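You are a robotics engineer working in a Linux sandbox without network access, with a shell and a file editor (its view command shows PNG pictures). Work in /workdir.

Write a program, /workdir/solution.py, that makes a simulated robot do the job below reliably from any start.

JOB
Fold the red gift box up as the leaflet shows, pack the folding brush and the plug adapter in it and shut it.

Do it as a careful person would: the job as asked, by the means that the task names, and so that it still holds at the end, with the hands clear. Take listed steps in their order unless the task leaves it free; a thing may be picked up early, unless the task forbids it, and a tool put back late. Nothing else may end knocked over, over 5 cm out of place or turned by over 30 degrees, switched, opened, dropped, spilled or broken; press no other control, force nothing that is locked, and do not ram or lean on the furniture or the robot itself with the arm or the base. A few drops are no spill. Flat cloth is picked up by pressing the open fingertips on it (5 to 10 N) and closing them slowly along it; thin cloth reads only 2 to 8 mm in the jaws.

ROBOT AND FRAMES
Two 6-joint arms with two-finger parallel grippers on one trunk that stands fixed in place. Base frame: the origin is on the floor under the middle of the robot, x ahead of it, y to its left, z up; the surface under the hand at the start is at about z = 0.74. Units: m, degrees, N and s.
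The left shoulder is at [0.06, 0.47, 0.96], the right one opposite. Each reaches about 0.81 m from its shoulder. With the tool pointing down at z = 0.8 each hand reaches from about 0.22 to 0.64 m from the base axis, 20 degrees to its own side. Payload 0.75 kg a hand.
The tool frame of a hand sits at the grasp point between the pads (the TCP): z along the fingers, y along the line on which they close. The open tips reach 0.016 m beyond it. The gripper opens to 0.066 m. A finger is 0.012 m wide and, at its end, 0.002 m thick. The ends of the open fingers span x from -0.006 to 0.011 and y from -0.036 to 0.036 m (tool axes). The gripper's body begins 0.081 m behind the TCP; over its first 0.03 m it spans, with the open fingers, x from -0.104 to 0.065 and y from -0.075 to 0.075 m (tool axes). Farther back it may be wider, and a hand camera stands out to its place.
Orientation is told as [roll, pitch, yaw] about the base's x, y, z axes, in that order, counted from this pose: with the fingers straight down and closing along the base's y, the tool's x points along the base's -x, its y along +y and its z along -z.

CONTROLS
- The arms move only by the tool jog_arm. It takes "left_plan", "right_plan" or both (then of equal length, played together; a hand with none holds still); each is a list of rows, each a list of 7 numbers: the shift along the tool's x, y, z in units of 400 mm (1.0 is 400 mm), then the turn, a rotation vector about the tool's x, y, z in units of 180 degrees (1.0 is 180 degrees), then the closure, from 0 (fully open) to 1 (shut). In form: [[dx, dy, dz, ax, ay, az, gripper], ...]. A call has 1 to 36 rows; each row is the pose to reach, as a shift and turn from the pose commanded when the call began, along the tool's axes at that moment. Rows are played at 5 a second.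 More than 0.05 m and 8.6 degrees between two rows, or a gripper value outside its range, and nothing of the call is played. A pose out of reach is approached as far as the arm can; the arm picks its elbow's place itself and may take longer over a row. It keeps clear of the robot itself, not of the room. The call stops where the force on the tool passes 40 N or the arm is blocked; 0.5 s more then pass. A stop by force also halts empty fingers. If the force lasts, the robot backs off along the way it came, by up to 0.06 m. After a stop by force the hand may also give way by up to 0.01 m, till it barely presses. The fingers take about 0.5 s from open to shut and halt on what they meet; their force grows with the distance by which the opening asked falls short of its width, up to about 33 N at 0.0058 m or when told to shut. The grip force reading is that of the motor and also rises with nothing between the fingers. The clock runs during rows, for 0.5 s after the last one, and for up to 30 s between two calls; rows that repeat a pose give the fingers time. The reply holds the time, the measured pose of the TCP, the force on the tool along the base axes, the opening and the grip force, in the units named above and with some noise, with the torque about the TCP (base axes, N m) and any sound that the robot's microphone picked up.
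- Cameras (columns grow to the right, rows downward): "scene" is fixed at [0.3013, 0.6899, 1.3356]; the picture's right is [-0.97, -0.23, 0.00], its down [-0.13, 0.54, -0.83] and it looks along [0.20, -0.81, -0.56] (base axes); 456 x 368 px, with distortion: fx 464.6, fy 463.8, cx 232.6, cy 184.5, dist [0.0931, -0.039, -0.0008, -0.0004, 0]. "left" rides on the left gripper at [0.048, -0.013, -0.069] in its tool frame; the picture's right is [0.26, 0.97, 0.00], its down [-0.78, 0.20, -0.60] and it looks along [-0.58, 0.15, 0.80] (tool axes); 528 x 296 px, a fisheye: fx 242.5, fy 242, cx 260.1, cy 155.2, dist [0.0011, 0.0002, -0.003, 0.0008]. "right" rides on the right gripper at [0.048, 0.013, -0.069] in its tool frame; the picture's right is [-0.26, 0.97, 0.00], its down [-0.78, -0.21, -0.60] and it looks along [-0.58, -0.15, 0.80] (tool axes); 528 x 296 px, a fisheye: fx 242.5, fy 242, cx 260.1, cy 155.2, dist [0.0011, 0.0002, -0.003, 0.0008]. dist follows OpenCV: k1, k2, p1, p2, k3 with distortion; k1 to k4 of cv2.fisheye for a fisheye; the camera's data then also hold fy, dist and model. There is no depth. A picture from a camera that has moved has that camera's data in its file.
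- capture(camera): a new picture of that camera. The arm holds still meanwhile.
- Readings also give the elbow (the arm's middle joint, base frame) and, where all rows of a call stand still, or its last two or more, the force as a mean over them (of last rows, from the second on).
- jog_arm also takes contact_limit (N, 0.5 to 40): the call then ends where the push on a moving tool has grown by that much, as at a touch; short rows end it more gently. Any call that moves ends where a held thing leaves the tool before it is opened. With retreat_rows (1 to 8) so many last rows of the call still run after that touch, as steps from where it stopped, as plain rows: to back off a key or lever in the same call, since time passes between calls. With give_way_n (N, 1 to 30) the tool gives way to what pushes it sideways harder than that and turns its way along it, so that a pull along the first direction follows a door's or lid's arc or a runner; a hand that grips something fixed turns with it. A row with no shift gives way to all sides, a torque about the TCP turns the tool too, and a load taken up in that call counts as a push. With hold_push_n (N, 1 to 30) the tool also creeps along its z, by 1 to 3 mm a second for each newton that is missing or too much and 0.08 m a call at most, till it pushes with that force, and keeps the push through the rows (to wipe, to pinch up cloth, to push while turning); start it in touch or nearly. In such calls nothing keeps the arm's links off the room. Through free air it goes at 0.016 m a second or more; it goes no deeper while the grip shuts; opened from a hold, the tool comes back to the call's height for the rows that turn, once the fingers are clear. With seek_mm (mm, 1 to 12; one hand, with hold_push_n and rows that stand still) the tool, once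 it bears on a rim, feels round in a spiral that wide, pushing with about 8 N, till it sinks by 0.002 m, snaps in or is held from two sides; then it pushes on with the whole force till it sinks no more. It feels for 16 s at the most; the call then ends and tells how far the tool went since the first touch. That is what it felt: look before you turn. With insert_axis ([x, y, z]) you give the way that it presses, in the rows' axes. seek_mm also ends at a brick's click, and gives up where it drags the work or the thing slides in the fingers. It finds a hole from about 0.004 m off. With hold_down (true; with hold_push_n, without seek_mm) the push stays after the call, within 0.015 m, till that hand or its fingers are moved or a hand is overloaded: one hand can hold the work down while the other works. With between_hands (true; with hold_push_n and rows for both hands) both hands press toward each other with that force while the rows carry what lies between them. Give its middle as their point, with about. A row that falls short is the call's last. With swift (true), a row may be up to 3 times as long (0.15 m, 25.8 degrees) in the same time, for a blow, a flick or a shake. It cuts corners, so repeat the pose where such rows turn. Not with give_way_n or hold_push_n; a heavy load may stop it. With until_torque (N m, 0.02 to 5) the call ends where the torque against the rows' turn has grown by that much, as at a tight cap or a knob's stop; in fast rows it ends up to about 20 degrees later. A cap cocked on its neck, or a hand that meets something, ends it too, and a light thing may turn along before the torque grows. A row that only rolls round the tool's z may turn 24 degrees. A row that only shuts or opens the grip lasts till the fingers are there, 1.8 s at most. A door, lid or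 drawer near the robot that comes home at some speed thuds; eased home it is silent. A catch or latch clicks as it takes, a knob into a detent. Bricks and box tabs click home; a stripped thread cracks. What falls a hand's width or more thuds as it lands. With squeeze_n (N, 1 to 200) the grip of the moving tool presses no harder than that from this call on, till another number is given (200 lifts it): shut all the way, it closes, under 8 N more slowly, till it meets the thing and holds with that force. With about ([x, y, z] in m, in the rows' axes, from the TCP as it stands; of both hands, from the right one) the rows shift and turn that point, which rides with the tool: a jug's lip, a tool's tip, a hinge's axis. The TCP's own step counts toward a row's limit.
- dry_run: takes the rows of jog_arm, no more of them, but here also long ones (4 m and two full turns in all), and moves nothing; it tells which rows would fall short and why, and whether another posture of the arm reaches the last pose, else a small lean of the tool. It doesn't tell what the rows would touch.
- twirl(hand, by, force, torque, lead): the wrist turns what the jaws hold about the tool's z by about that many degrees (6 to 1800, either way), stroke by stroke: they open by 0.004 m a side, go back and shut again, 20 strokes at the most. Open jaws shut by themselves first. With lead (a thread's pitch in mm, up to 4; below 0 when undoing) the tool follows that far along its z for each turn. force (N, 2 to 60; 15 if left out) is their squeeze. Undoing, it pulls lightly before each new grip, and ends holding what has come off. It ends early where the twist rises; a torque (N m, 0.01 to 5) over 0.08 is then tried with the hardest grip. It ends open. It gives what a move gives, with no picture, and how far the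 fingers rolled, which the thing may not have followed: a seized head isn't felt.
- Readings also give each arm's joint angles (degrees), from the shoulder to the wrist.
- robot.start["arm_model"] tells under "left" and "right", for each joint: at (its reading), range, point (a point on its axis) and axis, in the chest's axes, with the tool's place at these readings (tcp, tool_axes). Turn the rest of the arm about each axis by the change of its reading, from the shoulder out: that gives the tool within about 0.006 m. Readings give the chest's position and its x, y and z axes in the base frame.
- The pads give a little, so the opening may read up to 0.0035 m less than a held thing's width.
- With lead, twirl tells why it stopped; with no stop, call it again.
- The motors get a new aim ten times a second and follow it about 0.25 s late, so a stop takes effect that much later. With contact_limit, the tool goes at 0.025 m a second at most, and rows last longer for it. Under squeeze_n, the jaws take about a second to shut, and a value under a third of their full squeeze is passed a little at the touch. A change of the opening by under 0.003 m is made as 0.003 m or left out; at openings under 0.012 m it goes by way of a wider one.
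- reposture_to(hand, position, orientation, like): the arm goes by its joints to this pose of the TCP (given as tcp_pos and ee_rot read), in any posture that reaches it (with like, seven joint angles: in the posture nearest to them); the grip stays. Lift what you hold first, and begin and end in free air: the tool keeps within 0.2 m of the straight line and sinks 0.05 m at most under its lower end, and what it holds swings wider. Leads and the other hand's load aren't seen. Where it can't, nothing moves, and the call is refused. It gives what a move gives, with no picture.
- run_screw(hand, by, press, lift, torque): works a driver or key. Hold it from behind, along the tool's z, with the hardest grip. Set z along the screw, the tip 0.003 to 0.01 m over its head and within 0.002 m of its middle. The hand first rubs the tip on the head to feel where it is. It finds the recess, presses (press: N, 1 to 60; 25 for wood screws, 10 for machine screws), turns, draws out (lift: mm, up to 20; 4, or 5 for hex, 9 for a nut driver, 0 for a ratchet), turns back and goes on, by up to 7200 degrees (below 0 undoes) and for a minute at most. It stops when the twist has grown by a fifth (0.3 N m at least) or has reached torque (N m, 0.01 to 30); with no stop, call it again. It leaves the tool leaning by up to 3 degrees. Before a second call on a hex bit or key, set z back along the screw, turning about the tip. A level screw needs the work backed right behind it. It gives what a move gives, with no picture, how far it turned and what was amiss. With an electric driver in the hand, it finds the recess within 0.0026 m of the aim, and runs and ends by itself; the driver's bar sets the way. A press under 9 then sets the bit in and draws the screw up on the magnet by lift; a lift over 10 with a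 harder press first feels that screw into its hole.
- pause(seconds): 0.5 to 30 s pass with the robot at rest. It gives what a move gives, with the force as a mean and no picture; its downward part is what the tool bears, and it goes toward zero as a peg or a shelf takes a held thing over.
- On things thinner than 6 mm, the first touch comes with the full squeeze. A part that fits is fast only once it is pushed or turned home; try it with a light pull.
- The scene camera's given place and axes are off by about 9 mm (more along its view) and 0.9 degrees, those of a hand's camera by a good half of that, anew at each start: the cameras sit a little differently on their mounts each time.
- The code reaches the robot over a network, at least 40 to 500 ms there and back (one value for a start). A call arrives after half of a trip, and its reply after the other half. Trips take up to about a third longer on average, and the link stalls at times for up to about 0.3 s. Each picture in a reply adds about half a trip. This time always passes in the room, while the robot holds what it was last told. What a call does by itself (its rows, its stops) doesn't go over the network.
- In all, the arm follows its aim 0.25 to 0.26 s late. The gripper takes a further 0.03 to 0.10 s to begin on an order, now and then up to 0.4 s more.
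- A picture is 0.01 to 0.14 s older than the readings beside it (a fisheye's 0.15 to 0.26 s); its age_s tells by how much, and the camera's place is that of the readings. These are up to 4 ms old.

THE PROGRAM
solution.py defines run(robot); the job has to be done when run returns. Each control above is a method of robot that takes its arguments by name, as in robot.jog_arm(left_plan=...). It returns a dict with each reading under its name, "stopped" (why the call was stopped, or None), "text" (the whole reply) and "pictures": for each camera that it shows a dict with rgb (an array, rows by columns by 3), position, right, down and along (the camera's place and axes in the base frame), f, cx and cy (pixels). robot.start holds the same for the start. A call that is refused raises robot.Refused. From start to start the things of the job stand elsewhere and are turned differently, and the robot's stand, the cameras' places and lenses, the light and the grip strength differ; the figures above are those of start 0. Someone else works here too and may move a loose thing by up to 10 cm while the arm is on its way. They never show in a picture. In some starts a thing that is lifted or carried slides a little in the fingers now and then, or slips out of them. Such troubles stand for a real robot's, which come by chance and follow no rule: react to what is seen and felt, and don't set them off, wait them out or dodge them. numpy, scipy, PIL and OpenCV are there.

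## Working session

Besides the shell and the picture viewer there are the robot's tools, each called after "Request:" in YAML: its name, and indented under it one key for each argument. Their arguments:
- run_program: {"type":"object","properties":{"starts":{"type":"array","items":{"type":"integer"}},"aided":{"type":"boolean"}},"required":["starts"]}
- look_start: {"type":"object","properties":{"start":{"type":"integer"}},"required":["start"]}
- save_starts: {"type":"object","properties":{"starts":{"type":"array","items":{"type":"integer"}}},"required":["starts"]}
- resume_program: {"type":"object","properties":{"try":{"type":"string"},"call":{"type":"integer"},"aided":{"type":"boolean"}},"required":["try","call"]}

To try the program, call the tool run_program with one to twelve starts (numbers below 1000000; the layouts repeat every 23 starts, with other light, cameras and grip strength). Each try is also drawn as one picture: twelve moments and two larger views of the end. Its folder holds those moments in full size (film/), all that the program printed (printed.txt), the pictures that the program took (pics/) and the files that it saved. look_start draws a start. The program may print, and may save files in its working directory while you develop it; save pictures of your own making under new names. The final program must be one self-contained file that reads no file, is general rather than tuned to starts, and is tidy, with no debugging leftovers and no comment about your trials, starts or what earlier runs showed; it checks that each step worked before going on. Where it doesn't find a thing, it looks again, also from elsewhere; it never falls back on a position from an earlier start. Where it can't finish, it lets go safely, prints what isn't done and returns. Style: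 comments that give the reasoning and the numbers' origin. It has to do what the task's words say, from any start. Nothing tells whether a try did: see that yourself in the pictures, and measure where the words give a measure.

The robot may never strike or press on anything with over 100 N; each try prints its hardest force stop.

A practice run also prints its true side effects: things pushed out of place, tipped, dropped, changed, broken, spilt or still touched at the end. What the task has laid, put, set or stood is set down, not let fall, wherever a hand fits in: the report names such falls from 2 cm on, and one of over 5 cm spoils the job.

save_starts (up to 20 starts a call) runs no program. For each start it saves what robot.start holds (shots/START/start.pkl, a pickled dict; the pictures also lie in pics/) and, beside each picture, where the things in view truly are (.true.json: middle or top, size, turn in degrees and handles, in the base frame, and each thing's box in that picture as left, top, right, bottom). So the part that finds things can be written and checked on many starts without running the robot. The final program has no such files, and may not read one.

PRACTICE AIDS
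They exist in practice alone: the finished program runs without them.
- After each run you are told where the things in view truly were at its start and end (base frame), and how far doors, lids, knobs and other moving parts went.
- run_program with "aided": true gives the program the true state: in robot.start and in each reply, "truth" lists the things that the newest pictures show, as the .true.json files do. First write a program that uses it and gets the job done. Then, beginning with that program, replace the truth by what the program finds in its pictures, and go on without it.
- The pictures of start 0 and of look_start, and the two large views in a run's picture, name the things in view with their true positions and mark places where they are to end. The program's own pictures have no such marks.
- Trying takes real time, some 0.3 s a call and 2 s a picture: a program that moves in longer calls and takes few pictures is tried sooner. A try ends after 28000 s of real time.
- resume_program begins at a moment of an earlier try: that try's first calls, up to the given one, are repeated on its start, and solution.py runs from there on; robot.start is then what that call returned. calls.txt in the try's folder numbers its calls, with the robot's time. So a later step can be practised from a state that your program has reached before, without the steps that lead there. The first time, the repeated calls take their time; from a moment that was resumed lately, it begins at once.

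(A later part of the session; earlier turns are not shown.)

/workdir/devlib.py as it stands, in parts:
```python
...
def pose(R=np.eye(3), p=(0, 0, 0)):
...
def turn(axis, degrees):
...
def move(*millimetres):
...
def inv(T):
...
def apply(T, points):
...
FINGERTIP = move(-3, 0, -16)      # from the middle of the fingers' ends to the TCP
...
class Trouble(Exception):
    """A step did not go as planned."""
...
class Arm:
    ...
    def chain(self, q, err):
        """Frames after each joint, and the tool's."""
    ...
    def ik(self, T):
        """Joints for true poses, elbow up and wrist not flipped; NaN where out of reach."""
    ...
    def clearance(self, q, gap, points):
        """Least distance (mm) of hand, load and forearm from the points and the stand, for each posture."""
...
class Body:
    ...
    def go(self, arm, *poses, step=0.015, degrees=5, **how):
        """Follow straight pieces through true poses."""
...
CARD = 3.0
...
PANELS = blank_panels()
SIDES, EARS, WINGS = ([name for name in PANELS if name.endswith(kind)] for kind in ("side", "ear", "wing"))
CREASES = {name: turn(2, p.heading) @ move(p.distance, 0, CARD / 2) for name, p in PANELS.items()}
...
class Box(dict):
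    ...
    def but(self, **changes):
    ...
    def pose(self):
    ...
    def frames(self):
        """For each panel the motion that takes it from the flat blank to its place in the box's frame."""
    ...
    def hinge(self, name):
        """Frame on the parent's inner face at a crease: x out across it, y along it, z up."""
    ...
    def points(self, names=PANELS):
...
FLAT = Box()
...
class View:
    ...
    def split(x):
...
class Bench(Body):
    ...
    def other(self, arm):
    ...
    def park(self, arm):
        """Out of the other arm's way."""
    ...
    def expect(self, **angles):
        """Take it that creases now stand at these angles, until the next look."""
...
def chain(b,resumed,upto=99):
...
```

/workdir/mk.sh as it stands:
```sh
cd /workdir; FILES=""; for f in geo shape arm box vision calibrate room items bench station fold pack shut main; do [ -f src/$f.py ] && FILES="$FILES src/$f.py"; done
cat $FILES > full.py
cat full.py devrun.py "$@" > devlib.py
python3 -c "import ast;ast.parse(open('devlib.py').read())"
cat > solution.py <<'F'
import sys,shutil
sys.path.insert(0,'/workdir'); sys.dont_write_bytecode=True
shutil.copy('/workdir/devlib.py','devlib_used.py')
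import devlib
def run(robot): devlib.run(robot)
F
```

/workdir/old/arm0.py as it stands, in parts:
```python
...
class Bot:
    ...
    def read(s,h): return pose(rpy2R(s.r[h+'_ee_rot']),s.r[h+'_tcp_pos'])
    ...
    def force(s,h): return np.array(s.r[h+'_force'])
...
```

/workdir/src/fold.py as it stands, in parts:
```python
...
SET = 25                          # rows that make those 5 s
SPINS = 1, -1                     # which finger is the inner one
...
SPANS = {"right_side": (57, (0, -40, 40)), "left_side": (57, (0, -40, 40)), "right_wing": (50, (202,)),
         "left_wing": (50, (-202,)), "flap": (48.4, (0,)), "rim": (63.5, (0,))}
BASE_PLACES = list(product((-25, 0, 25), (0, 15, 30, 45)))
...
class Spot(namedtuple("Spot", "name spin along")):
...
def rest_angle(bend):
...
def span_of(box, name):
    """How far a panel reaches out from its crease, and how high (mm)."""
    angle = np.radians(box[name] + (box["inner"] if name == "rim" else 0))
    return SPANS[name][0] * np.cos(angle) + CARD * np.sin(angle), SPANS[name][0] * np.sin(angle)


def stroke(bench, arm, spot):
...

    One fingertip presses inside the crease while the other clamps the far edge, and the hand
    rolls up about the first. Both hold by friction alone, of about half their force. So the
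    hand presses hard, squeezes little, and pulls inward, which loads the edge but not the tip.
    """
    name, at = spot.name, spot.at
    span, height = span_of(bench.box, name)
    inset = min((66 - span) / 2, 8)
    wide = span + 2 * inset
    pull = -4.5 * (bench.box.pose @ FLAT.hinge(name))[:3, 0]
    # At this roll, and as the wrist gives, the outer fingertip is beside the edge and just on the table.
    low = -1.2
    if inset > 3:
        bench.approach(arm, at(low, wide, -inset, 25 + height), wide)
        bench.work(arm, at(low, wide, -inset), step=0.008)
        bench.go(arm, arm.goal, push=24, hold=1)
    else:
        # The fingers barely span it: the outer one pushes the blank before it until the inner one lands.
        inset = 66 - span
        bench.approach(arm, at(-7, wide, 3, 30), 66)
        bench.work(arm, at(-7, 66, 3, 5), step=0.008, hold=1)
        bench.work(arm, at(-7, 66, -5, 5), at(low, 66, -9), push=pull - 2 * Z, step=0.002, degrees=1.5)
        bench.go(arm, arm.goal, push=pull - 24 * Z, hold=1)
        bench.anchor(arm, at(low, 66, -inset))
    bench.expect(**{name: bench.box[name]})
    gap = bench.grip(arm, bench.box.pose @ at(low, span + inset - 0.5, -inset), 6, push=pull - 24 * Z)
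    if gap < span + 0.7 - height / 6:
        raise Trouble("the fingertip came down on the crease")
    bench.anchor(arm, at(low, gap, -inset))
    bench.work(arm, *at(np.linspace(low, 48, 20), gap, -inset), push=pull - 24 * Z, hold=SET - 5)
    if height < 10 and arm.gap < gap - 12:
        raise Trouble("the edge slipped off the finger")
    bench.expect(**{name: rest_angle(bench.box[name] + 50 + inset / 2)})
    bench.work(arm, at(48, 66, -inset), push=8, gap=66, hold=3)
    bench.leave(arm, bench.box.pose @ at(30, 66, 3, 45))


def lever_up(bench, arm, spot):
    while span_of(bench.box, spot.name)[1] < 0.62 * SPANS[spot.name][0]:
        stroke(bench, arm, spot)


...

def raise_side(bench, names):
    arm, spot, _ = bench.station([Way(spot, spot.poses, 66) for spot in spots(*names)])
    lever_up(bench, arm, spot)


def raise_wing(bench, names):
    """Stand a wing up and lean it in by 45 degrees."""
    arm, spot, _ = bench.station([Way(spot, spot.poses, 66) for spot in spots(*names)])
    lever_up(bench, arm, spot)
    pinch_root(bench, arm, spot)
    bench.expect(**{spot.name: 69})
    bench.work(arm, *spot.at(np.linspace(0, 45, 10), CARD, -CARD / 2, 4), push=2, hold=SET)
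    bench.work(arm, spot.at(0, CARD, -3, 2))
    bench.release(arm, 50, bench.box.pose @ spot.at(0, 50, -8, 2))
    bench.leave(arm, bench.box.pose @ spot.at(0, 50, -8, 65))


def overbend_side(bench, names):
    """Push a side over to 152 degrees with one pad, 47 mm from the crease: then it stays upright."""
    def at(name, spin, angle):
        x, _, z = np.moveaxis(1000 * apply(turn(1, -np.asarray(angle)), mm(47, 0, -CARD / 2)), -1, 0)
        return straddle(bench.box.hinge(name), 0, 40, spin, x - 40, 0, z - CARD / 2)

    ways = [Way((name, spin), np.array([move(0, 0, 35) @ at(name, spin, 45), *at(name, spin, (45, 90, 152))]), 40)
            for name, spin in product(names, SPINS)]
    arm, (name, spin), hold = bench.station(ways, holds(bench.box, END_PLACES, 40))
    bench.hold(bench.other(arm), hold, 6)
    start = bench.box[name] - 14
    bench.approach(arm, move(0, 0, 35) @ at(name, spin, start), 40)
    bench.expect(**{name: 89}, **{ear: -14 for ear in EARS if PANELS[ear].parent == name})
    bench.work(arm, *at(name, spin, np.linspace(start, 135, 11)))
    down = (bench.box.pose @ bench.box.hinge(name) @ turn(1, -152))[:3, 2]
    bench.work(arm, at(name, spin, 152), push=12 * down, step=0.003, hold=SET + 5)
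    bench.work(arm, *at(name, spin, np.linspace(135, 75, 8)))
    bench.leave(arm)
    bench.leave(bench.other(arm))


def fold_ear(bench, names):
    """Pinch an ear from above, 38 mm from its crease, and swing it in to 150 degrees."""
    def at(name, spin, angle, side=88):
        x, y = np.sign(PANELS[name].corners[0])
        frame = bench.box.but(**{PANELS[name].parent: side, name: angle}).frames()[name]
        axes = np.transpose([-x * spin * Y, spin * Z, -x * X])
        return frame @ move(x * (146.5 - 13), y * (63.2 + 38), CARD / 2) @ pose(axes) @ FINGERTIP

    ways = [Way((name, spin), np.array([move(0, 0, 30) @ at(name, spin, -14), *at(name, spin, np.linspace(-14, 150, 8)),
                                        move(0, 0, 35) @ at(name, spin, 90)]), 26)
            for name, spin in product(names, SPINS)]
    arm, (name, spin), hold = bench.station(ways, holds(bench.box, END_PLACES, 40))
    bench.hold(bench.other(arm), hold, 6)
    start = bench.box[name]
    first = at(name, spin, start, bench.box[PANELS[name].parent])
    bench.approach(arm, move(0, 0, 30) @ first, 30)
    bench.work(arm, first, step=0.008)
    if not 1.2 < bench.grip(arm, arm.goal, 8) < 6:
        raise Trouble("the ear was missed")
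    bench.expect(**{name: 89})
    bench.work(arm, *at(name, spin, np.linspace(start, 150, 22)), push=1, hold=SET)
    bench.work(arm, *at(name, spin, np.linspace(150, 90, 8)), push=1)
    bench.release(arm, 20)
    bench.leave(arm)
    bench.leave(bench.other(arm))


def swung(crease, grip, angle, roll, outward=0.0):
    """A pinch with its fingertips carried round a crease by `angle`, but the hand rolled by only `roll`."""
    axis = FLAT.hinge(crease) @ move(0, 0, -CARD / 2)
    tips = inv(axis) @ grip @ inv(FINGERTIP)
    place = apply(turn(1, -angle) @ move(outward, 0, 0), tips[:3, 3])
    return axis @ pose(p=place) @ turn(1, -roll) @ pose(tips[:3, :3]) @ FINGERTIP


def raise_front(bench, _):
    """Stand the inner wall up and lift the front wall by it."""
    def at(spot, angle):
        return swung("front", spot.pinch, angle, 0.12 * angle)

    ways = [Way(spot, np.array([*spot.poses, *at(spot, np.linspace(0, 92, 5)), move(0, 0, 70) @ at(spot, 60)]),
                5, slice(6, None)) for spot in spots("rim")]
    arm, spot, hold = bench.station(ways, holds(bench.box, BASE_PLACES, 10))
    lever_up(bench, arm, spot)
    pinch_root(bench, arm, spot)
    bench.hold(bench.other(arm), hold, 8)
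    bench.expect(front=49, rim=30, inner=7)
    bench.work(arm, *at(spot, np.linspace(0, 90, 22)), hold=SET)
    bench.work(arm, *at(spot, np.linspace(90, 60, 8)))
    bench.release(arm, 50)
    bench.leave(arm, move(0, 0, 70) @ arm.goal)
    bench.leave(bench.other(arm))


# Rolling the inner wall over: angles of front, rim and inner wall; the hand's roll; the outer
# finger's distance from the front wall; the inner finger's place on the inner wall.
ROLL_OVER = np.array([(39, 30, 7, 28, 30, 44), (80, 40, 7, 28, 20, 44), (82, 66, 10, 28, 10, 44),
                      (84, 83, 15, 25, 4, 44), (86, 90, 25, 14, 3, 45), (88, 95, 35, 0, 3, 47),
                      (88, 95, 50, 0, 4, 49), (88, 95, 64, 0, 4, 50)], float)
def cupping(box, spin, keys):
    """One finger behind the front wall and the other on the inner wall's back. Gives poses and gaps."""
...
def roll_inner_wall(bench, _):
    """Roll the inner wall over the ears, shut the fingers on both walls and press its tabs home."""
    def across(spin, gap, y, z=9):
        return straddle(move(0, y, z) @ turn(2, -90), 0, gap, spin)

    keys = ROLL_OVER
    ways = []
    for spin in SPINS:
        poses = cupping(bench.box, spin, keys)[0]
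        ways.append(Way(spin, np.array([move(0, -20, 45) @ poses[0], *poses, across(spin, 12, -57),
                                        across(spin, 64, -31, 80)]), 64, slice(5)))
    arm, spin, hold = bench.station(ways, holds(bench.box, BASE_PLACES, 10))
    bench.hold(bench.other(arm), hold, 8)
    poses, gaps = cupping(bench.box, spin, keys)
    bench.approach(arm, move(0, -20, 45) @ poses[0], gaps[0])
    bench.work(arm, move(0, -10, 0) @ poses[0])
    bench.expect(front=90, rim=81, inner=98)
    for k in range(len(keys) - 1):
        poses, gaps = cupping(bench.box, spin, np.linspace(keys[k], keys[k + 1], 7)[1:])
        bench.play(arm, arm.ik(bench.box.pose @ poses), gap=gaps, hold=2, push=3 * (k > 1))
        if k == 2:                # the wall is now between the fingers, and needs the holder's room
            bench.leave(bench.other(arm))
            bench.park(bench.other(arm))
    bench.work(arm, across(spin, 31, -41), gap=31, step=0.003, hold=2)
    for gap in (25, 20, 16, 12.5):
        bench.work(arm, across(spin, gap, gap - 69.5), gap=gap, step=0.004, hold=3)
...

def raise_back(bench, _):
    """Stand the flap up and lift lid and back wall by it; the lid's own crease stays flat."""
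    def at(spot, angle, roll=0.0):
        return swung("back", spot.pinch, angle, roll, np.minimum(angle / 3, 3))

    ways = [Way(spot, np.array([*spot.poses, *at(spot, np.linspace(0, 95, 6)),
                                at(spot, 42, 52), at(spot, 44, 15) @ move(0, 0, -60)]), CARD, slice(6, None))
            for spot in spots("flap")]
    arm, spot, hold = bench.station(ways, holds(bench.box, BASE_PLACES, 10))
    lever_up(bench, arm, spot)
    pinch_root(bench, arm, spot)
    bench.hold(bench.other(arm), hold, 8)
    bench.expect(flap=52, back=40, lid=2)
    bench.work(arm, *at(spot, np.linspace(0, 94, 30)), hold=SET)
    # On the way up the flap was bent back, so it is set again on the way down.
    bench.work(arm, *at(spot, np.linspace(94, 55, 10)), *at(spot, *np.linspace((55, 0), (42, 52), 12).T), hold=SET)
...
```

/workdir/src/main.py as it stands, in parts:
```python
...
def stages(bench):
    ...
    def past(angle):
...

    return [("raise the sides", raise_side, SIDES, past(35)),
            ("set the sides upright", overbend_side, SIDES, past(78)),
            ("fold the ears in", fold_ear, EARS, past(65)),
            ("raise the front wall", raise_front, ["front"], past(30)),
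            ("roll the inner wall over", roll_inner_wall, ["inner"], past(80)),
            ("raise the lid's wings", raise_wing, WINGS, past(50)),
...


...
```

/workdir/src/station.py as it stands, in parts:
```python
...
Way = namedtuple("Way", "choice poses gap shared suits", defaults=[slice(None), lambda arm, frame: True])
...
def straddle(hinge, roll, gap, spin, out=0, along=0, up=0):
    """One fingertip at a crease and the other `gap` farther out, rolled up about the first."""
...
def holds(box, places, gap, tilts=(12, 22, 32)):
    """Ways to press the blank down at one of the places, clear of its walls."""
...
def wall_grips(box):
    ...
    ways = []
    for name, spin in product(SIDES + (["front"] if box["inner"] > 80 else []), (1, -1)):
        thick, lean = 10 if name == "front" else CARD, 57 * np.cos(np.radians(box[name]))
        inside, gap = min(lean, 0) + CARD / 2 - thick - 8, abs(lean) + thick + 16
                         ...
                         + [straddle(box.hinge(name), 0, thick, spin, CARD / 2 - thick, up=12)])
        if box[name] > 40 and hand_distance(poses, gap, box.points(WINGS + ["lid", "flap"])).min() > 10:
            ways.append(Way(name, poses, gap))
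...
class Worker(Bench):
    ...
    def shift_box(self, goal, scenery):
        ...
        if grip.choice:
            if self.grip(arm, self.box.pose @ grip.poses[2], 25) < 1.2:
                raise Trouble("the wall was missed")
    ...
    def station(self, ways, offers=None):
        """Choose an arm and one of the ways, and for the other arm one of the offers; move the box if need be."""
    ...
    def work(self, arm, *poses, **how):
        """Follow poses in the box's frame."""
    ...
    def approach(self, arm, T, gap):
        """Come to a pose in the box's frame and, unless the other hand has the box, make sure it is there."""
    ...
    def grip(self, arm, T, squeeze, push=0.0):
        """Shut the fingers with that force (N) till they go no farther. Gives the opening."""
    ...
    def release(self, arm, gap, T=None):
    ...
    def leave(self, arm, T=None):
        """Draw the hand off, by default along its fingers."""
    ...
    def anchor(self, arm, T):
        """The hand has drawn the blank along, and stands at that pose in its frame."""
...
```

Request:
resume_program:
  try: "066_start8"
  call: 428
  aided: true

```text
start 8: the program ran to its end; ended at 1026 s after 41 calls; force stops 0; side effects: gift box is still touched; gift box front is still touched; gift box inner is still touched; picture: runs/075_start8/film.png
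truly, at the start (base frame, m): red gift box middle [0.355, -0.144, 0.741], turned 2.0 degrees; folding brush middle [0.575, -0.019, 0.75], turned 47.0 degrees; red gift box inside top [0.355, -0.142, 0.743], turned 2.0 degrees; plug adapter middle [0.59, -0.214, 0.751], turned -128.0 degrees; red gift box lid middle [0.348, 0.041, 0.741], turned to -0.0 degrees (shut 90.0, open 0.0); red gift box back wall middle [0.352, -0.049, 0.741], turned to -0.0 degrees (shut 90.0, open 0.0); red gift box lid flap middle [0.344, 0.126, 0.741], turned to -0.0 degrees (shut 90.0, open 0.0); red gift box right lid wing middle [0.456, 0.049, 0.741], turned to 0.0 degrees (shut 90.0, open 0.0); red gift box left lid wing middle [0.24, 0.04, 0.741], turned to 0.0 degrees (shut 90.0, open 0.0); red gift box right back ear middle [0.472, -0.047, 0.741], turned to 0.0 degrees (shut 90.0, open 0.0); red gift box left back ear middle [0.232, -0.056, 0.741], turned to 0.0 degrees (shut 90.0, open 0.0); short finger middle [0.465, 0.195, 0.76], turned -90.0 degrees; red gift box inner wall middle [0.362, -0.302, 0.741], turned to -0.0 degrees (shut 90.0, open 0.0); red gift box wall top middle [0.361, -0.271, 0.741], turned to -0.0 degrees (shut 90.0, open 0.0); red gift box front wall middle [0.359, -0.239, 0.741], turned to -0.0 degrees (shut 90.0, open 0.0); red gift box right side middle [0.475, -0.139, 0.741], turned to -0.0 degrees (shut 90.0, open 0.0)
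truly, at the end (base frame, m): red gift box middle [0.353, -0.16, 0.744], turned 1.0 degrees; folding brush middle [0.575, -0.019, 0.75], turned 47.0 degrees; red gift box inside top [0.353, -0.158, 0.745], turned 1.0 degrees; plug adapter middle [0.59, -0.214, 0.751], turned -128.0 degrees; red gift box front wall middle [0.354, -0.227, 0.77], turned to 90.4 degrees (shut 90.0, open 0.0); red gift box inner wall middle [0.354, -0.214, 0.778], turned to 131.1 degrees (shut 90.0, open 0.0); red gift box wall top middle [0.354, -0.226, 0.802], turned to 29.1 degrees (shut 90.0, open 0.0); red gift box right front ear middle [0.416, -0.223, 0.771], turned to 89.9 degrees (shut 90.0, open 0.0); red gift box left front ear middle [0.291, -0.225, 0.771], turned to 89.9 degrees (shut 90.0, open 0.0); red gift box right side middle [0.445, -0.159, 0.773], turned to 89.0 degrees (shut 90.0, open 0.0); red gift box left side middle [0.261, -0.162, 0.773], turned to 89.0 degrees (shut 90.0, open 0.0); red gift box right back ear middle [0.414, -0.094, 0.775], turned to 85.9 degrees (shut 90.0, open 0.0); red gift box left back ear middle [0.289, -0.097, 0.775], turned to 86.3 degrees (shut 90.0, open 0.0); red gift box back wall middle [0.351, -0.064, 0.746], turned to -2.1 degrees (shut 90.0, open 0.0); red gift box lid middle [0.349, 0.026, 0.745], turned to -1.3 degrees (shut 90.0, open 0.0); red gift box left lid wing middle [0.241, 0.026, 0.745], turned to 0.5 degrees (shut 90.0, open 0.0)
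truly, parts that move: red gift box lid turns from 90 (shut) to 0 (open) degrees: -0 at the start, -1.4 to 0.1 on the way, -1.3 at the end; red gift box back wall turns from 90 (shut) to 0 (open) degrees: -0 at the start, -2.5 to -0 on the way, -2.1 at the end; red gift box lid flap turns from 90 (shut) to 0 (open) degrees: -0 at the start, -0 to 0.1 on the way, 0.1 at the end; red gift box right lid wing turns from 90 (shut) to 0 (open) degrees: 0 at the start, 0 to 0.5 on the way, 0.5 at the end; red gift box left lid wing turns from 90 (shut) to 0 (open) degrees: 0 at the start, 0 to 0.5 on the way, 0.5 at the end; red gift box right back ear turns from 90 (shut) to 0 (open) degrees: 0 at the start, 0 to 86.1 on the way, 85.9 at the end; red gift box left back ear turns from 90 (shut) to 0 (open) degrees: 0 at the start, 0 to 86.6 on the way, 86.3 at the end; red gift box inner wall turns from 90 (shut) to 0 (open) degrees: -0 at the start, -0 to 131.1 on the way, 131.1 at the end
```

```bash
cd /workdir; cat runs/$(ls runs | tail -1)/dev.txt | cut -c1-200
```

```text
428 station R -1
432  glance l 0.004 -1.0 -0.4 0.4
    447 NOTE stopped in row 8 (right hand): the held thing left the tool; the commanded pose is now the measured one
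MARK rolled 454 pics 75 wall 429 cpu 2 sim 1000
455      r off 3,3,6 tips -1.4,-43.8,22.8 -1.5,-69.0,22.5 F 3,3,-4 gap 25.2 (362 -152 0.9) rim=29 inner=128 back=-2 UP25,7
456      r off 3,4,7 tips -1.7,-43.5,24.0 -1.8,-68.7,23.7 F 3,3,-4 gap 25.2 (362 -152 1.1) rim=29 inner=129 back=-2 UP27,8
456   grip r off 3,4,7 tips -1.7,-43.5,24.0 -1.8,-68.7,23.7 F 3,3,-4 gap 25.2 (362 -152 1.1) rim=29 inner=129 back=-2 UP27,8
457      r off -0,0,-1 tips -2.2,-43.7,14.1 -2.3,-68.9,14.1 F 1,2,1 gap 25.2 (358 -155 1.4) rim=29 inner=129 back=-2 UP16,7
458      r off -4,-4,-7 tips -2.6,-44.1,6.3 -2.7,-69.3,6.6 F 1,1,2 gap 25.2 (355 -159 1.3) rim=29 inner=129 back=-2 UP7,6
459      r off -5,-5,-7 tips -2.2,-45.2,3.4 -2.3,-69.9,3.8 F 0,1,8 gap 24.7 (353 -159 1.4) rim=30 inner=129 back=-2 UP3,3
460      r off 0,-1,3 tips -1.4,-44.9,20.4 -1.6,-69.6,20.3 F -0,0,-4 gap 24.7 (358 -155 1.2) rim=30 inner=129 back=-2 UP20,4
461      r off 0,-1,4 tips -1.4,-45.0,20.9 -1.5,-69.5,20.8 F -0,-0,-5 gap 24.5 (358 -155 1.2) rim=29 inner=129 back=-2 UP21,4
461   grip r off 0,-1,4 tips -1.4,-45.0,20.9 -1.5,-69.5,20.8 F -0,-0,-5 gap 24.5 (358 -155 1.2) rim=29 inner=129 back=-2 UP21,4
462      r off -2,-2,-2 tips -1.8,-45.0,13.1 -1.8,-69.5,13.2 F -1,-1,1 gap 24.5 (356 -157 1.1) rim=29 inner=129 back=-2 UP12,3
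463      r off -5,-5,-7 tips -2.0,-45.3,5.9 -2.1,-69.8,6.2 F 0,1,2 gap 24.5 (354 -159 1.2) rim=29 inner=130 back=-2 UP5,2
464      r off -6,-6,-8 tips -2.0,-45.4,3.2 -2.1,-69.6,3.7 F 0,1,8 gap 24.2 (353 -160 1.2) rim=29 inner=130 back=-2 UP2,2
465      r off 1,-1,4 tips -1.6,-45.4,21.4 -1.7,-69.6,21.4 F -1,-0,-4 gap 24.2 (359 -155 1.1) rim=29 inner=130 back=-2 UP21,4
466      r off 1,0,5 tips -1.4,-46.0,21.9 -1.5,-69.5,21.8 F -0,0,-4 gap 23.5 (360 -154 0.9) rim=29 inner=130 back=-2 UP22,4
466   grip r off 1,0,5 tips -1.4,-46.0,21.9 -1.5,-69.5,21.8 F -0,0,-4 gap 23.5 (360 -154 0.9) rim=29 inner=130 back=-2 UP22,4
467      r off -1,-1,-1 tips -1.8,-45.9,13.9 -1.8,-69.2,13.9 F -0,-0,2 gap 23.3 (358 -155 0.9) rim=29 inner=131 back=-2 UP14,3
468      r off -4,-4,-6 tips -2.1,-46.2,6.5 -2.2,-69.5,6.9 F 0,1,1 gap 23.3 (355 -158 1.0) rim=29 inner=131 back=-2 UP5,2
469      r off -6,-6,-8 tips -2.2,-46.6,3.0 -2.2,-69.6,3.4 F -1,-1,10 gap 23.0 (353 -160 1.1) rim=29 inner=131 back=-2 UP2,2
```

```bash
cd /workdir; python3 - <<'E'
s=open('src/fold.py').read()
s=s.replace('''"flap": (48.4, (0,)), "rim": (63.5, (0,))}''','''"flap": (48.4, (0, -45, 45))}''')
s=s.replace('''np.radians(box[name] + (box["inner"] if name == "rim" else 0))''','''np.radians(box[name])''')
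a=s.index('    wide = span + 2 * inset'); b=s.index('def lever_up')
s=s[:a]+'''    wide = span + 2 * inset
    pull = -3.5 * (bench.box.pose @ FLAT.hinge(name))[:3, 0]
    # At this roll, and as the wrist gives, the outer fingertip is beside the edge and just on the table.
    low = -1.4
    bench.approach(arm, at(low, wide, -inset, 25 + height), wide)
    bench.work(arm, at(low, wide, -inset), step=0.008)
    bench.go(arm, arm.goal, push=21, hold=1)
    bench.expect(**{name: bench.box[name]})
    gap = bench.grip(arm, bench.box.pose @ at(low, span + inset - 0.5, -inset), 6, push=pull - 21 * Z)
    if gap < span - 1 - height / 6:
        raise Trouble("the edge was missed")
    bench.anchor(arm, at(low, gap, -inset))
    bench.work(arm, *at(np.linspace(low, 20, 9), gap, -inset), push=pull - 21 * Z)
    if height < 10 and arm.gap < gap - 10:
        raise Trouble("the edge slipped off the finger")
    # By now the crease has broken, and takes less force.
    bench.work(arm, *at(np.linspace(23, 48, 10), gap, -inset), push=pull - 14 * Z, hold=SET - 5)
    bench.expect(**{name: rest_angle(bench.box[name] + 50 + inset / 2)})
    bench.work(arm, at(48, 66, -inset, 2), gap=66, hold=3)
    bench.leave(arm, bench.box.pose @ at(30, 66, 3, 45))


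'''+s[b:]
a=s.index('def raise_side'); b=s.index('def overbend_side')
s=s[:a]+'''def raise_panel(bench, names):
    """Stand a side or a wing up and lean it in by 45 degrees."""
'''+s[a:b].split('45 degrees."""\n')[1]+s[b:]
a=s.index('def fold_ear'); b=s.index('    ways = [Way((name, spin), np.array([move(0, 0, 30) @ at(name, spin, -14)')
s=s[:a]+'''def on_ear(box, name, spin, depth):
    """A pinch on an ear from above, 38 mm from its crease and `depth` below its top."""
    x, y = np.sign(PANELS[name].corners[0])
    axes = np.transpose([-x * spin * Y, spin * Z, -x * X])
    return box.frames()[name] @ move(x * (146.5 - depth), y * (63.2 + 38), CARD / 2) @ pose(axes) @ FINGERTIP


def fold_ear(bench, names):
    """Swing an ear in to 150 degrees."""
    def at(name, spin, angle, side=88):
        return on_ear(bench.box.but(**{PANELS[name].parent: side, name: angle}), name, spin, 13)

'''+s[b:]
a=s.index('def swung'); b=s.index('def raise_front'); swung=s[a:b]
c=s.index('# Rolling the inner wall over')
s=s[:a]+'''def crease_front(bench, _):
    """Tip the box forward by a front ear, so that the table bends the front wall.

    Levering it up like the sides would break the inner wall's crease first; a broken crease
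    takes all further bend, and the wall would then jam on the floor instead of rolling over.
    """
    def tipped(angle):
        return CREASES["front"] @ turn(1, angle) @ inv(CREASES["front"])

    def at(name, spin):
        return on_ear(bench.box, name, spin, 30)

    top = 45
    swept = apply(tipped(np.linspace(10, top, 6)), bench.box.points(["back", "lid", "flap"] + WINGS)).reshape(-1, 3)

    def clear(name, spin):
        return lambda arm, frame: arm.clearance(arm.ik(frame @ tipped(top) @ at(name, spin)), CARD, apply(frame, swept)) > 15

    ways = [Way((name, spin), np.array([move(0, 0, 45) @ at(name, spin), *tipped(np.linspace(0, top, 4)) @ at(name, spin)]),
                20, suits=clear(name, spin)) for name, spin in product(("right_front_ear", "left_front_ear"), SPINS)]
    arm, choice, _ = bench.station(ways)
    bench.park(bench.other(arm))
    bench.approach(arm, move(0, 0, 45) @ at(*choice), 24)
    bench.work(arm, at(*choice), step=0.008)
    if not 1.2 < bench.grip(arm, arm.goal, 25) < 6:
        raise Trouble("the ear was missed")
    bench.expect(front=rest_angle(top))
    bench.work(arm, *tipped(np.linspace(0, top, 16)) @ at(*choice), push=4, hold=SET)
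    bench.work(arm, *tipped(np.linspace(top, 0, 16)) @ at(*choice), push=2)
    bench.release(arm, 24)
    bench.leave(arm, move(0, 0, 45) @ arm.goal)


'''+s[c:]
a=s.index('def raise_back'); s=s[:a]+swung+s[a:]
s=s.replace('''ROLL_OVER = np.array([(39, 30, 7, 28, 30, 44), (80, 40, 7, 28, 20, 44), (82, 66, 10, 28, 10, 44),
''','''ROLL_OVER = np.array([(62, 0, 0, 28, 50, 36), (88, 20, 8, 28, 35, 36), (84, 66, 10, 28, 10, 42),
''')
s=s.replace('''    keys = ROLL_OVER
    ways = []
    for spin in SPINS:
        poses = cupping(bench.box, spin, keys)[0]
        ways.append(Way(spin, np.array([move(0, -20, 45) @ poses[0], *poses, across(spin, 12, -57),
                                        across(spin, 64, -31, 80)]), 64, slice(5)))
    arm, spin, hold = bench.station(ways, holds(bench.box, BASE_PLACES, 10))
    bench.hold(bench.other(arm), hold, 8)
    poses, gaps = cupping(bench.box, spin, keys)
    bench.approach(arm, move(0, -20, 45) @ poses[0], gaps[0])
    bench.work(arm, move(0, -10, 0) @ poses[0])
    bench.expect(front=90, rim=81, inner=98)
''','''    def scooping(spin, front, gap):
        """The far edge on a pad, 20 mm from the fingertip, with the hand leaning out."""
        edge = bench.box.but(front=front).frames()["inner"] @ move(0, -187, 0)
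        return straddle(pose(p=edge[..., :3, 3]) @ turn(2, -90), -28, gap, spin) @ move(0, 0, 20)

    keys, start = ROLL_OVER, max(min(bench.box["front"], 55) - 5, 14)
    ways = [Way(spin, np.array([move(0, -10, 30) @ scooping(spin, start, 4), scooping(spin, start, 4),
                                *cupping(bench.box, spin, keys)[0], across(spin, 12, -57), across(spin, 64, -31, 80)]),
                64, slice(6)) for spin in SPINS]
    arm, spin, hold = bench.station(ways, holds(bench.box, BASE_PLACES, 10))
    bench.hold(bench.other(arm), hold, 12)
    bench.approach(arm, move(0, -10, 30) @ scooping(spin, start, 4), 4)
    bench.work(arm, move(0, -10, 0) @ scooping(spin, start, 4))
    bench.expect(front=90, rim=81, inner=98)
    bench.work(arm, *scooping(spin, np.linspace(start, 50, 8), 4))
    bench.work(arm, scooping(spin, 58, 50), gap=50, hold=2)
''')
open('src/fold.py','w').write(s)
s=open('src/main.py').read()
s=s.replace('raise_side, SIDES, past(35)','raise_panel, SIDES, past(55)').replace('raise_wing','raise_panel').replace('("raise the front wall", raise_front, ["front"], past(30))','("crease the front wall", crease_front, ["front"], past(15))').replace('"roll the inner wall over"','"raise it and roll the inner wall over"')
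open('src/main.py','w').write(s)
s=open('src/station.py').read()
s=s.replace('if box[name] > 40 and hand_distance','if box[name] > 55 and hand_distance').replace("grip.poses[2], 25) < 1.2","grip.poses[2], 15) < 1.2")
open('src/station.py','w').write(s)
E
cat > exp.py <<'E'
def body(b,resumed):
    b.verbose=True; chain(b,resumed,5)
E
sh mk.sh exp.py; cp runs/066_start8/ck_s3_387.pkl resume.pkl
```

```text
(no output)
```

Request:
resume_program:
  try: "066_start8"
  call: 387
  aided: true

```text
start 8: the program ran to its end; ended at 950 s after 51 calls; force stops 1, the hardest at 57 N; side effects: df finger1 tipped; df finger1 was pushed out of place; picture: runs/076_start8/film.png
truly, at the start (base frame, m): red gift box middle [0.355, -0.144, 0.741], turned 2.0 degrees; folding brush middle [0.575, -0.019, 0.75], turned 47.0 degrees; red gift box inside top [0.355, -0.142, 0.743], turned 2.0 degrees; plug adapter middle [0.59, -0.214, 0.751], turned -128.0 degrees; red gift box lid middle [0.348, 0.041, 0.741], turned to -0.0 degrees (shut 90.0, open 0.0); red gift box back wall middle [0.352, -0.049, 0.741], turned to -0.0 degrees (shut 90.0, open 0.0); red gift box lid flap middle [0.344, 0.126, 0.741], turned to -0.0 degrees (shut 90.0, open 0.0); red gift box right lid wing middle [0.456, 0.049, 0.741], turned to 0.0 degrees (shut 90.0, open 0.0); red gift box left lid wing middle [0.24, 0.04, 0.741], turned to 0.0 degrees (shut 90.0, open 0.0); red gift box right back ear middle [0.472, -0.047, 0.741], turned to 0.0 degrees (shut 90.0, open 0.0); red gift box left back ear middle [0.232, -0.056, 0.741], turned to 0.0 degrees (shut 90.0, open 0.0); short finger middle [0.465, 0.195, 0.76], turned -90.0 degrees; red gift box inner wall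 middle [0.362, -0.302, 0.741], turned to -0.0 degrees (shut 90.0, open 0.0); red gift box wall top middle [0.361, -0.271, 0.741], turned to -0.0 degrees (shut 90.0, open 0.0); red gift box front wall middle [0.359, -0.239, 0.741], turned to -0.0 degrees (shut 90.0, open 0.0); red gift box right side middle [0.475, -0.139, 0.741], turned to -0.0 degrees (shut 90.0, open 0.0)
truly, at the end (base frame, m): red gift box middle [0.309, 0.016, 0.743], turned -12.0 degrees; folding brush middle [0.575, -0.019, 0.75], turned 47.0 degrees; red gift box inside top [0.31, 0.018, 0.745], turned -12.0 degrees; plug adapter middle [0.59, -0.214, 0.751], turned -128.0 degrees; red gift box wall top middle [0.285, -0.094, 0.781], turned to -7.7 degrees (shut 90.0, open 0.0); red gift box inner wall middle [0.278, -0.124, 0.779], turned to -40.6 degrees (shut 90.0, open 0.0); red gift box left back ear middle [0.257, 0.093, 0.778], turned to 86.3 degrees (shut 90.0, open 0.0); red gift box front wall middle [0.29, -0.07, 0.76], turned to 42.3 degrees (shut 90.0, open 0.0); red gift box left front ear middle [0.23, -0.034, 0.774], turned to 86.9 degrees (shut 90.0, open 0.0); red gift box right front ear middle [0.361, -0.062, 0.774], turned to 88.3 degrees (shut 90.0, open 0.0); red gift box left side middle [0.215, 0.036, 0.772], turned to 80.8 degrees (shut 90.0, open 0.0); red gift box back wall middle [0.33, 0.109, 0.747], turned to 1.7 degrees (shut 90.0, open 0.0); red gift box right back ear middle [0.389, 0.065, 0.778], turned to 85.9 degrees (shut 90.0, open 0.0); red gift box left lid wing middle [0.244, 0.223, 0.753], turned to 0.5 degrees (shut 90.0, open 0.0); red gift box lid middle [0.349, 0.197, 0.753], turned to 1.5 degrees (shut 90.0, open 0.0); red gift box right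 side middle [0.403, -0.005, 0.771], turned to 80.6 degrees (shut 90.0, open 0.0)
truly, parts that move: red gift box lid turns from 90 (shut) to 0 (open) degrees: -0 at the start, -0.1 to 1.9 on the way, 1.5 at the end; red gift box back wall turns from 90 (shut) to 0 (open) degrees: -0 at the start, -1.1 to 2 on the way, 1.7 at the end; red gift box lid flap turns from 90 (shut) to 0 (open) degrees: -0 at the start, -0 to 0.1 on the way, 0.1 at the end; red gift box right lid wing turns from 90 (shut) to 0 (open) degrees: 0 at the start, 0 to 0.7 on the way, 0.5 at the end; red gift box left lid wing turns from 90 (shut) to 0 (open) degrees: 0 at the start, 0 to 0.7 on the way, 0.5 at the end; red gift box right back ear turns from 90 (shut) to 0 (open) degrees: 0 at the start, -17.5 to 148.6 on the way, 85.9 at the end; red gift box left back ear turns from 90 (shut) to 0 (open) degrees: 0 at the start, -30.1 to 149.4 on the way, 86.3 at the end; red gift box inner wall turns from 90 (shut) to 0 (open) degrees: -0 at the start, -103.4 to -0 on the way, -40.6 at the end
```

```bash
cd /workdir; cat runs/$(ls runs | tail -1)/dev.txt | cut -c1-200 | head -70
```

```text
== 3 crease the front wall
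387 station R ('right_front_ear', 1)
392  glance r 0.014 -0.7 -0.1 0.2
393      r off 1,1,1 tips 54.3,-52.6,31.9 55.3,-77.0,31.7 F 0,2,2 gap 24.5 (357 -170 0.3) RS=85
394      r off 1,1,-0 tips 54.4,-66.5,30.2 54.5,-68.4,30.2 F 1,1,3 gap 1.9 (357 -167 0.8) RS=85
394   grip r off 1,1,-0 tips 54.4,-66.5,30.2 54.5,-68.4,30.2 F 1,1,3 gap 1.9 (357 -167 0.8) RS=85
396      r off 0,-1,-0 tips 56.1,-56.5,23.4 56.2,-57.9,22.1 F 0,0,8 gap 1.9 (357 -199 -1.1) front=44 RS=85 UP46,44
397      r off 0,-1,-0 tips 54.9,-67.3,30.0 55.0,-69.2,30.0 F -6,-4,3 gap 1.9 (358 -167 -0.4) front=22 RS=85
398      r off 1,0,0 tips 55.1,-55.7,30.5 56.2,-79.5,30.4 F -5,-3,1 gap 23.8 (358 -167 -0.4) front=22 RS=85
399      r off 0,-1,-1 tips 54.3,-56.4,74.7 55.4,-80.2,74.5 F -1,-1,-3 gap 23.8 (358 -167 -0.4) front=22 RS=85
405 look 0.004 0.004 (357 -167 -0.8) front=22 RS=85 | err -1 -1 -0.4 
MARK s4 405 pics 74 wall 374 cpu 2 sim 884
== 4 raise it and roll the inner wall over
408  glance r 0.005 0.6 -0.2 -0.1
409      r off -0,0,0 tips 105.5,-1.6,15.4 81.5,-1.4,15.4 F 1,1,1 gap 24.0 (358 -167 -0.4) front=22 RS=85
410      r off -1,-2,-0 tips 92.1,-3.0,14.7 90.2,-3.0,14.7 F 5,3,-2 gap 1.9 (356 -166 -0.8) front=22
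410   grip r off -1,-2,-0 tips 92.1,-3.0,14.7 90.2,-3.0,14.7 F 5,3,-2 gap 1.9 (356 -166 -0.8) front=22
411      r off -0,-1,-0 tips 92.6,-2.7,14.7 90.4,-2.7,14.7 F -6,-6,2 gap 2.2 (355 -109 0.5) front=22
412      r off 0,-0,-0 tips 106.4,-2.3,14.8 82.4,-2.2,14.7 F -7,-6,2 gap 24.0 (355 -109 0.5) front=22 RS=85
413      r off 0,0,-1 tips 106.4,-2.2,72.3 82.4,-2.1,72.3 F 0,0,-3 gap 24.0 (355 -109 0.5) front=22 RS=85
413  shifted (355 -110 -0.0) front=22 RS=85 | err 0 -1 -0.5 
413 station R -1
417  glance l 0.003 -3.0 1.0 0.1
418      l off -1,1,0 tips -8.6,30.5,6.2 1.7,30.4,6.2 F -5,7,2 gap 10.3 (355 -109 0.5) front=22 RS=85
419      l off -0,1,-2 tips -8.2,30.4,4.1 2.1,30.2,4.1 F -4,8,16 gap 10.3 (355 -109 0.5) front=22 RS=85
424      r off -1,1,0 tips -5.6,-182.6,17.2 -5.6,-186.4,15.1 F -1,0,3 gap 4.3 (355 -109 0.6) front=22 RS=85
    425 NOTE stopped in row 9 (right hand): the force on the tool passed its limit at 57 N (the readings are from after the stop); the commanded pose is now the measured one
425      r off 0,0,0 tips -4.0,-118.1,2.6 -4.3,-121.4,0.8 F 1,-2,0 gap 3.8 (360 -104 3.0) rim=-22 inner=-103 RS=85
Starting the step over: the arm was stopped: stopped in row 9 (right hand): the force on the tool passed its limit at 57 N (the readings are from after the stop); the commanded pose is now the measure
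426      l off 8,-3,9 tips -11.6,-19.7,15.8 14.7,-20.8,15.8 F 0,-0,-3 gap 26.4 (358 -62 3.0) front=53 rim=-12 inner=-63 RS=81 LS=81
427      l off 12,-5,24 tips -6.3,-1.1,64.7 20.0,-2.2,65.3 F 4,-8,-3 gap 26.4 (357 -62 3.0) front=53 rim=-12 inner=-63 RS=81 LS=81
429      r off -0,4,4 tips -3.2,-149.2,10.1 -4.8,-166.5,0.8 F -4,-2,2 gap 19.7 (358 -62 3.1) front=64 rim=-15 inner=-73 RS=81 LS=81
430      r off 2,2,5 tips -2.7,-160.7,47.2 -4.2,-178.2,37.8 F 4,2,-4 gap 19.9 (359 -71 3.0) front=54 rim=-9 inner=-43 back=2 RS=81 LS=81 UP7,4
438 look 0.014 0.014 (311 17 -14.2) front=44 rim=233 inner=98 RS=80 LS=79 | err 2 1 -1.8 inner+139 rim+241
MARK s5 438 pics 78 wall 401 cpu 4 sim 949
```

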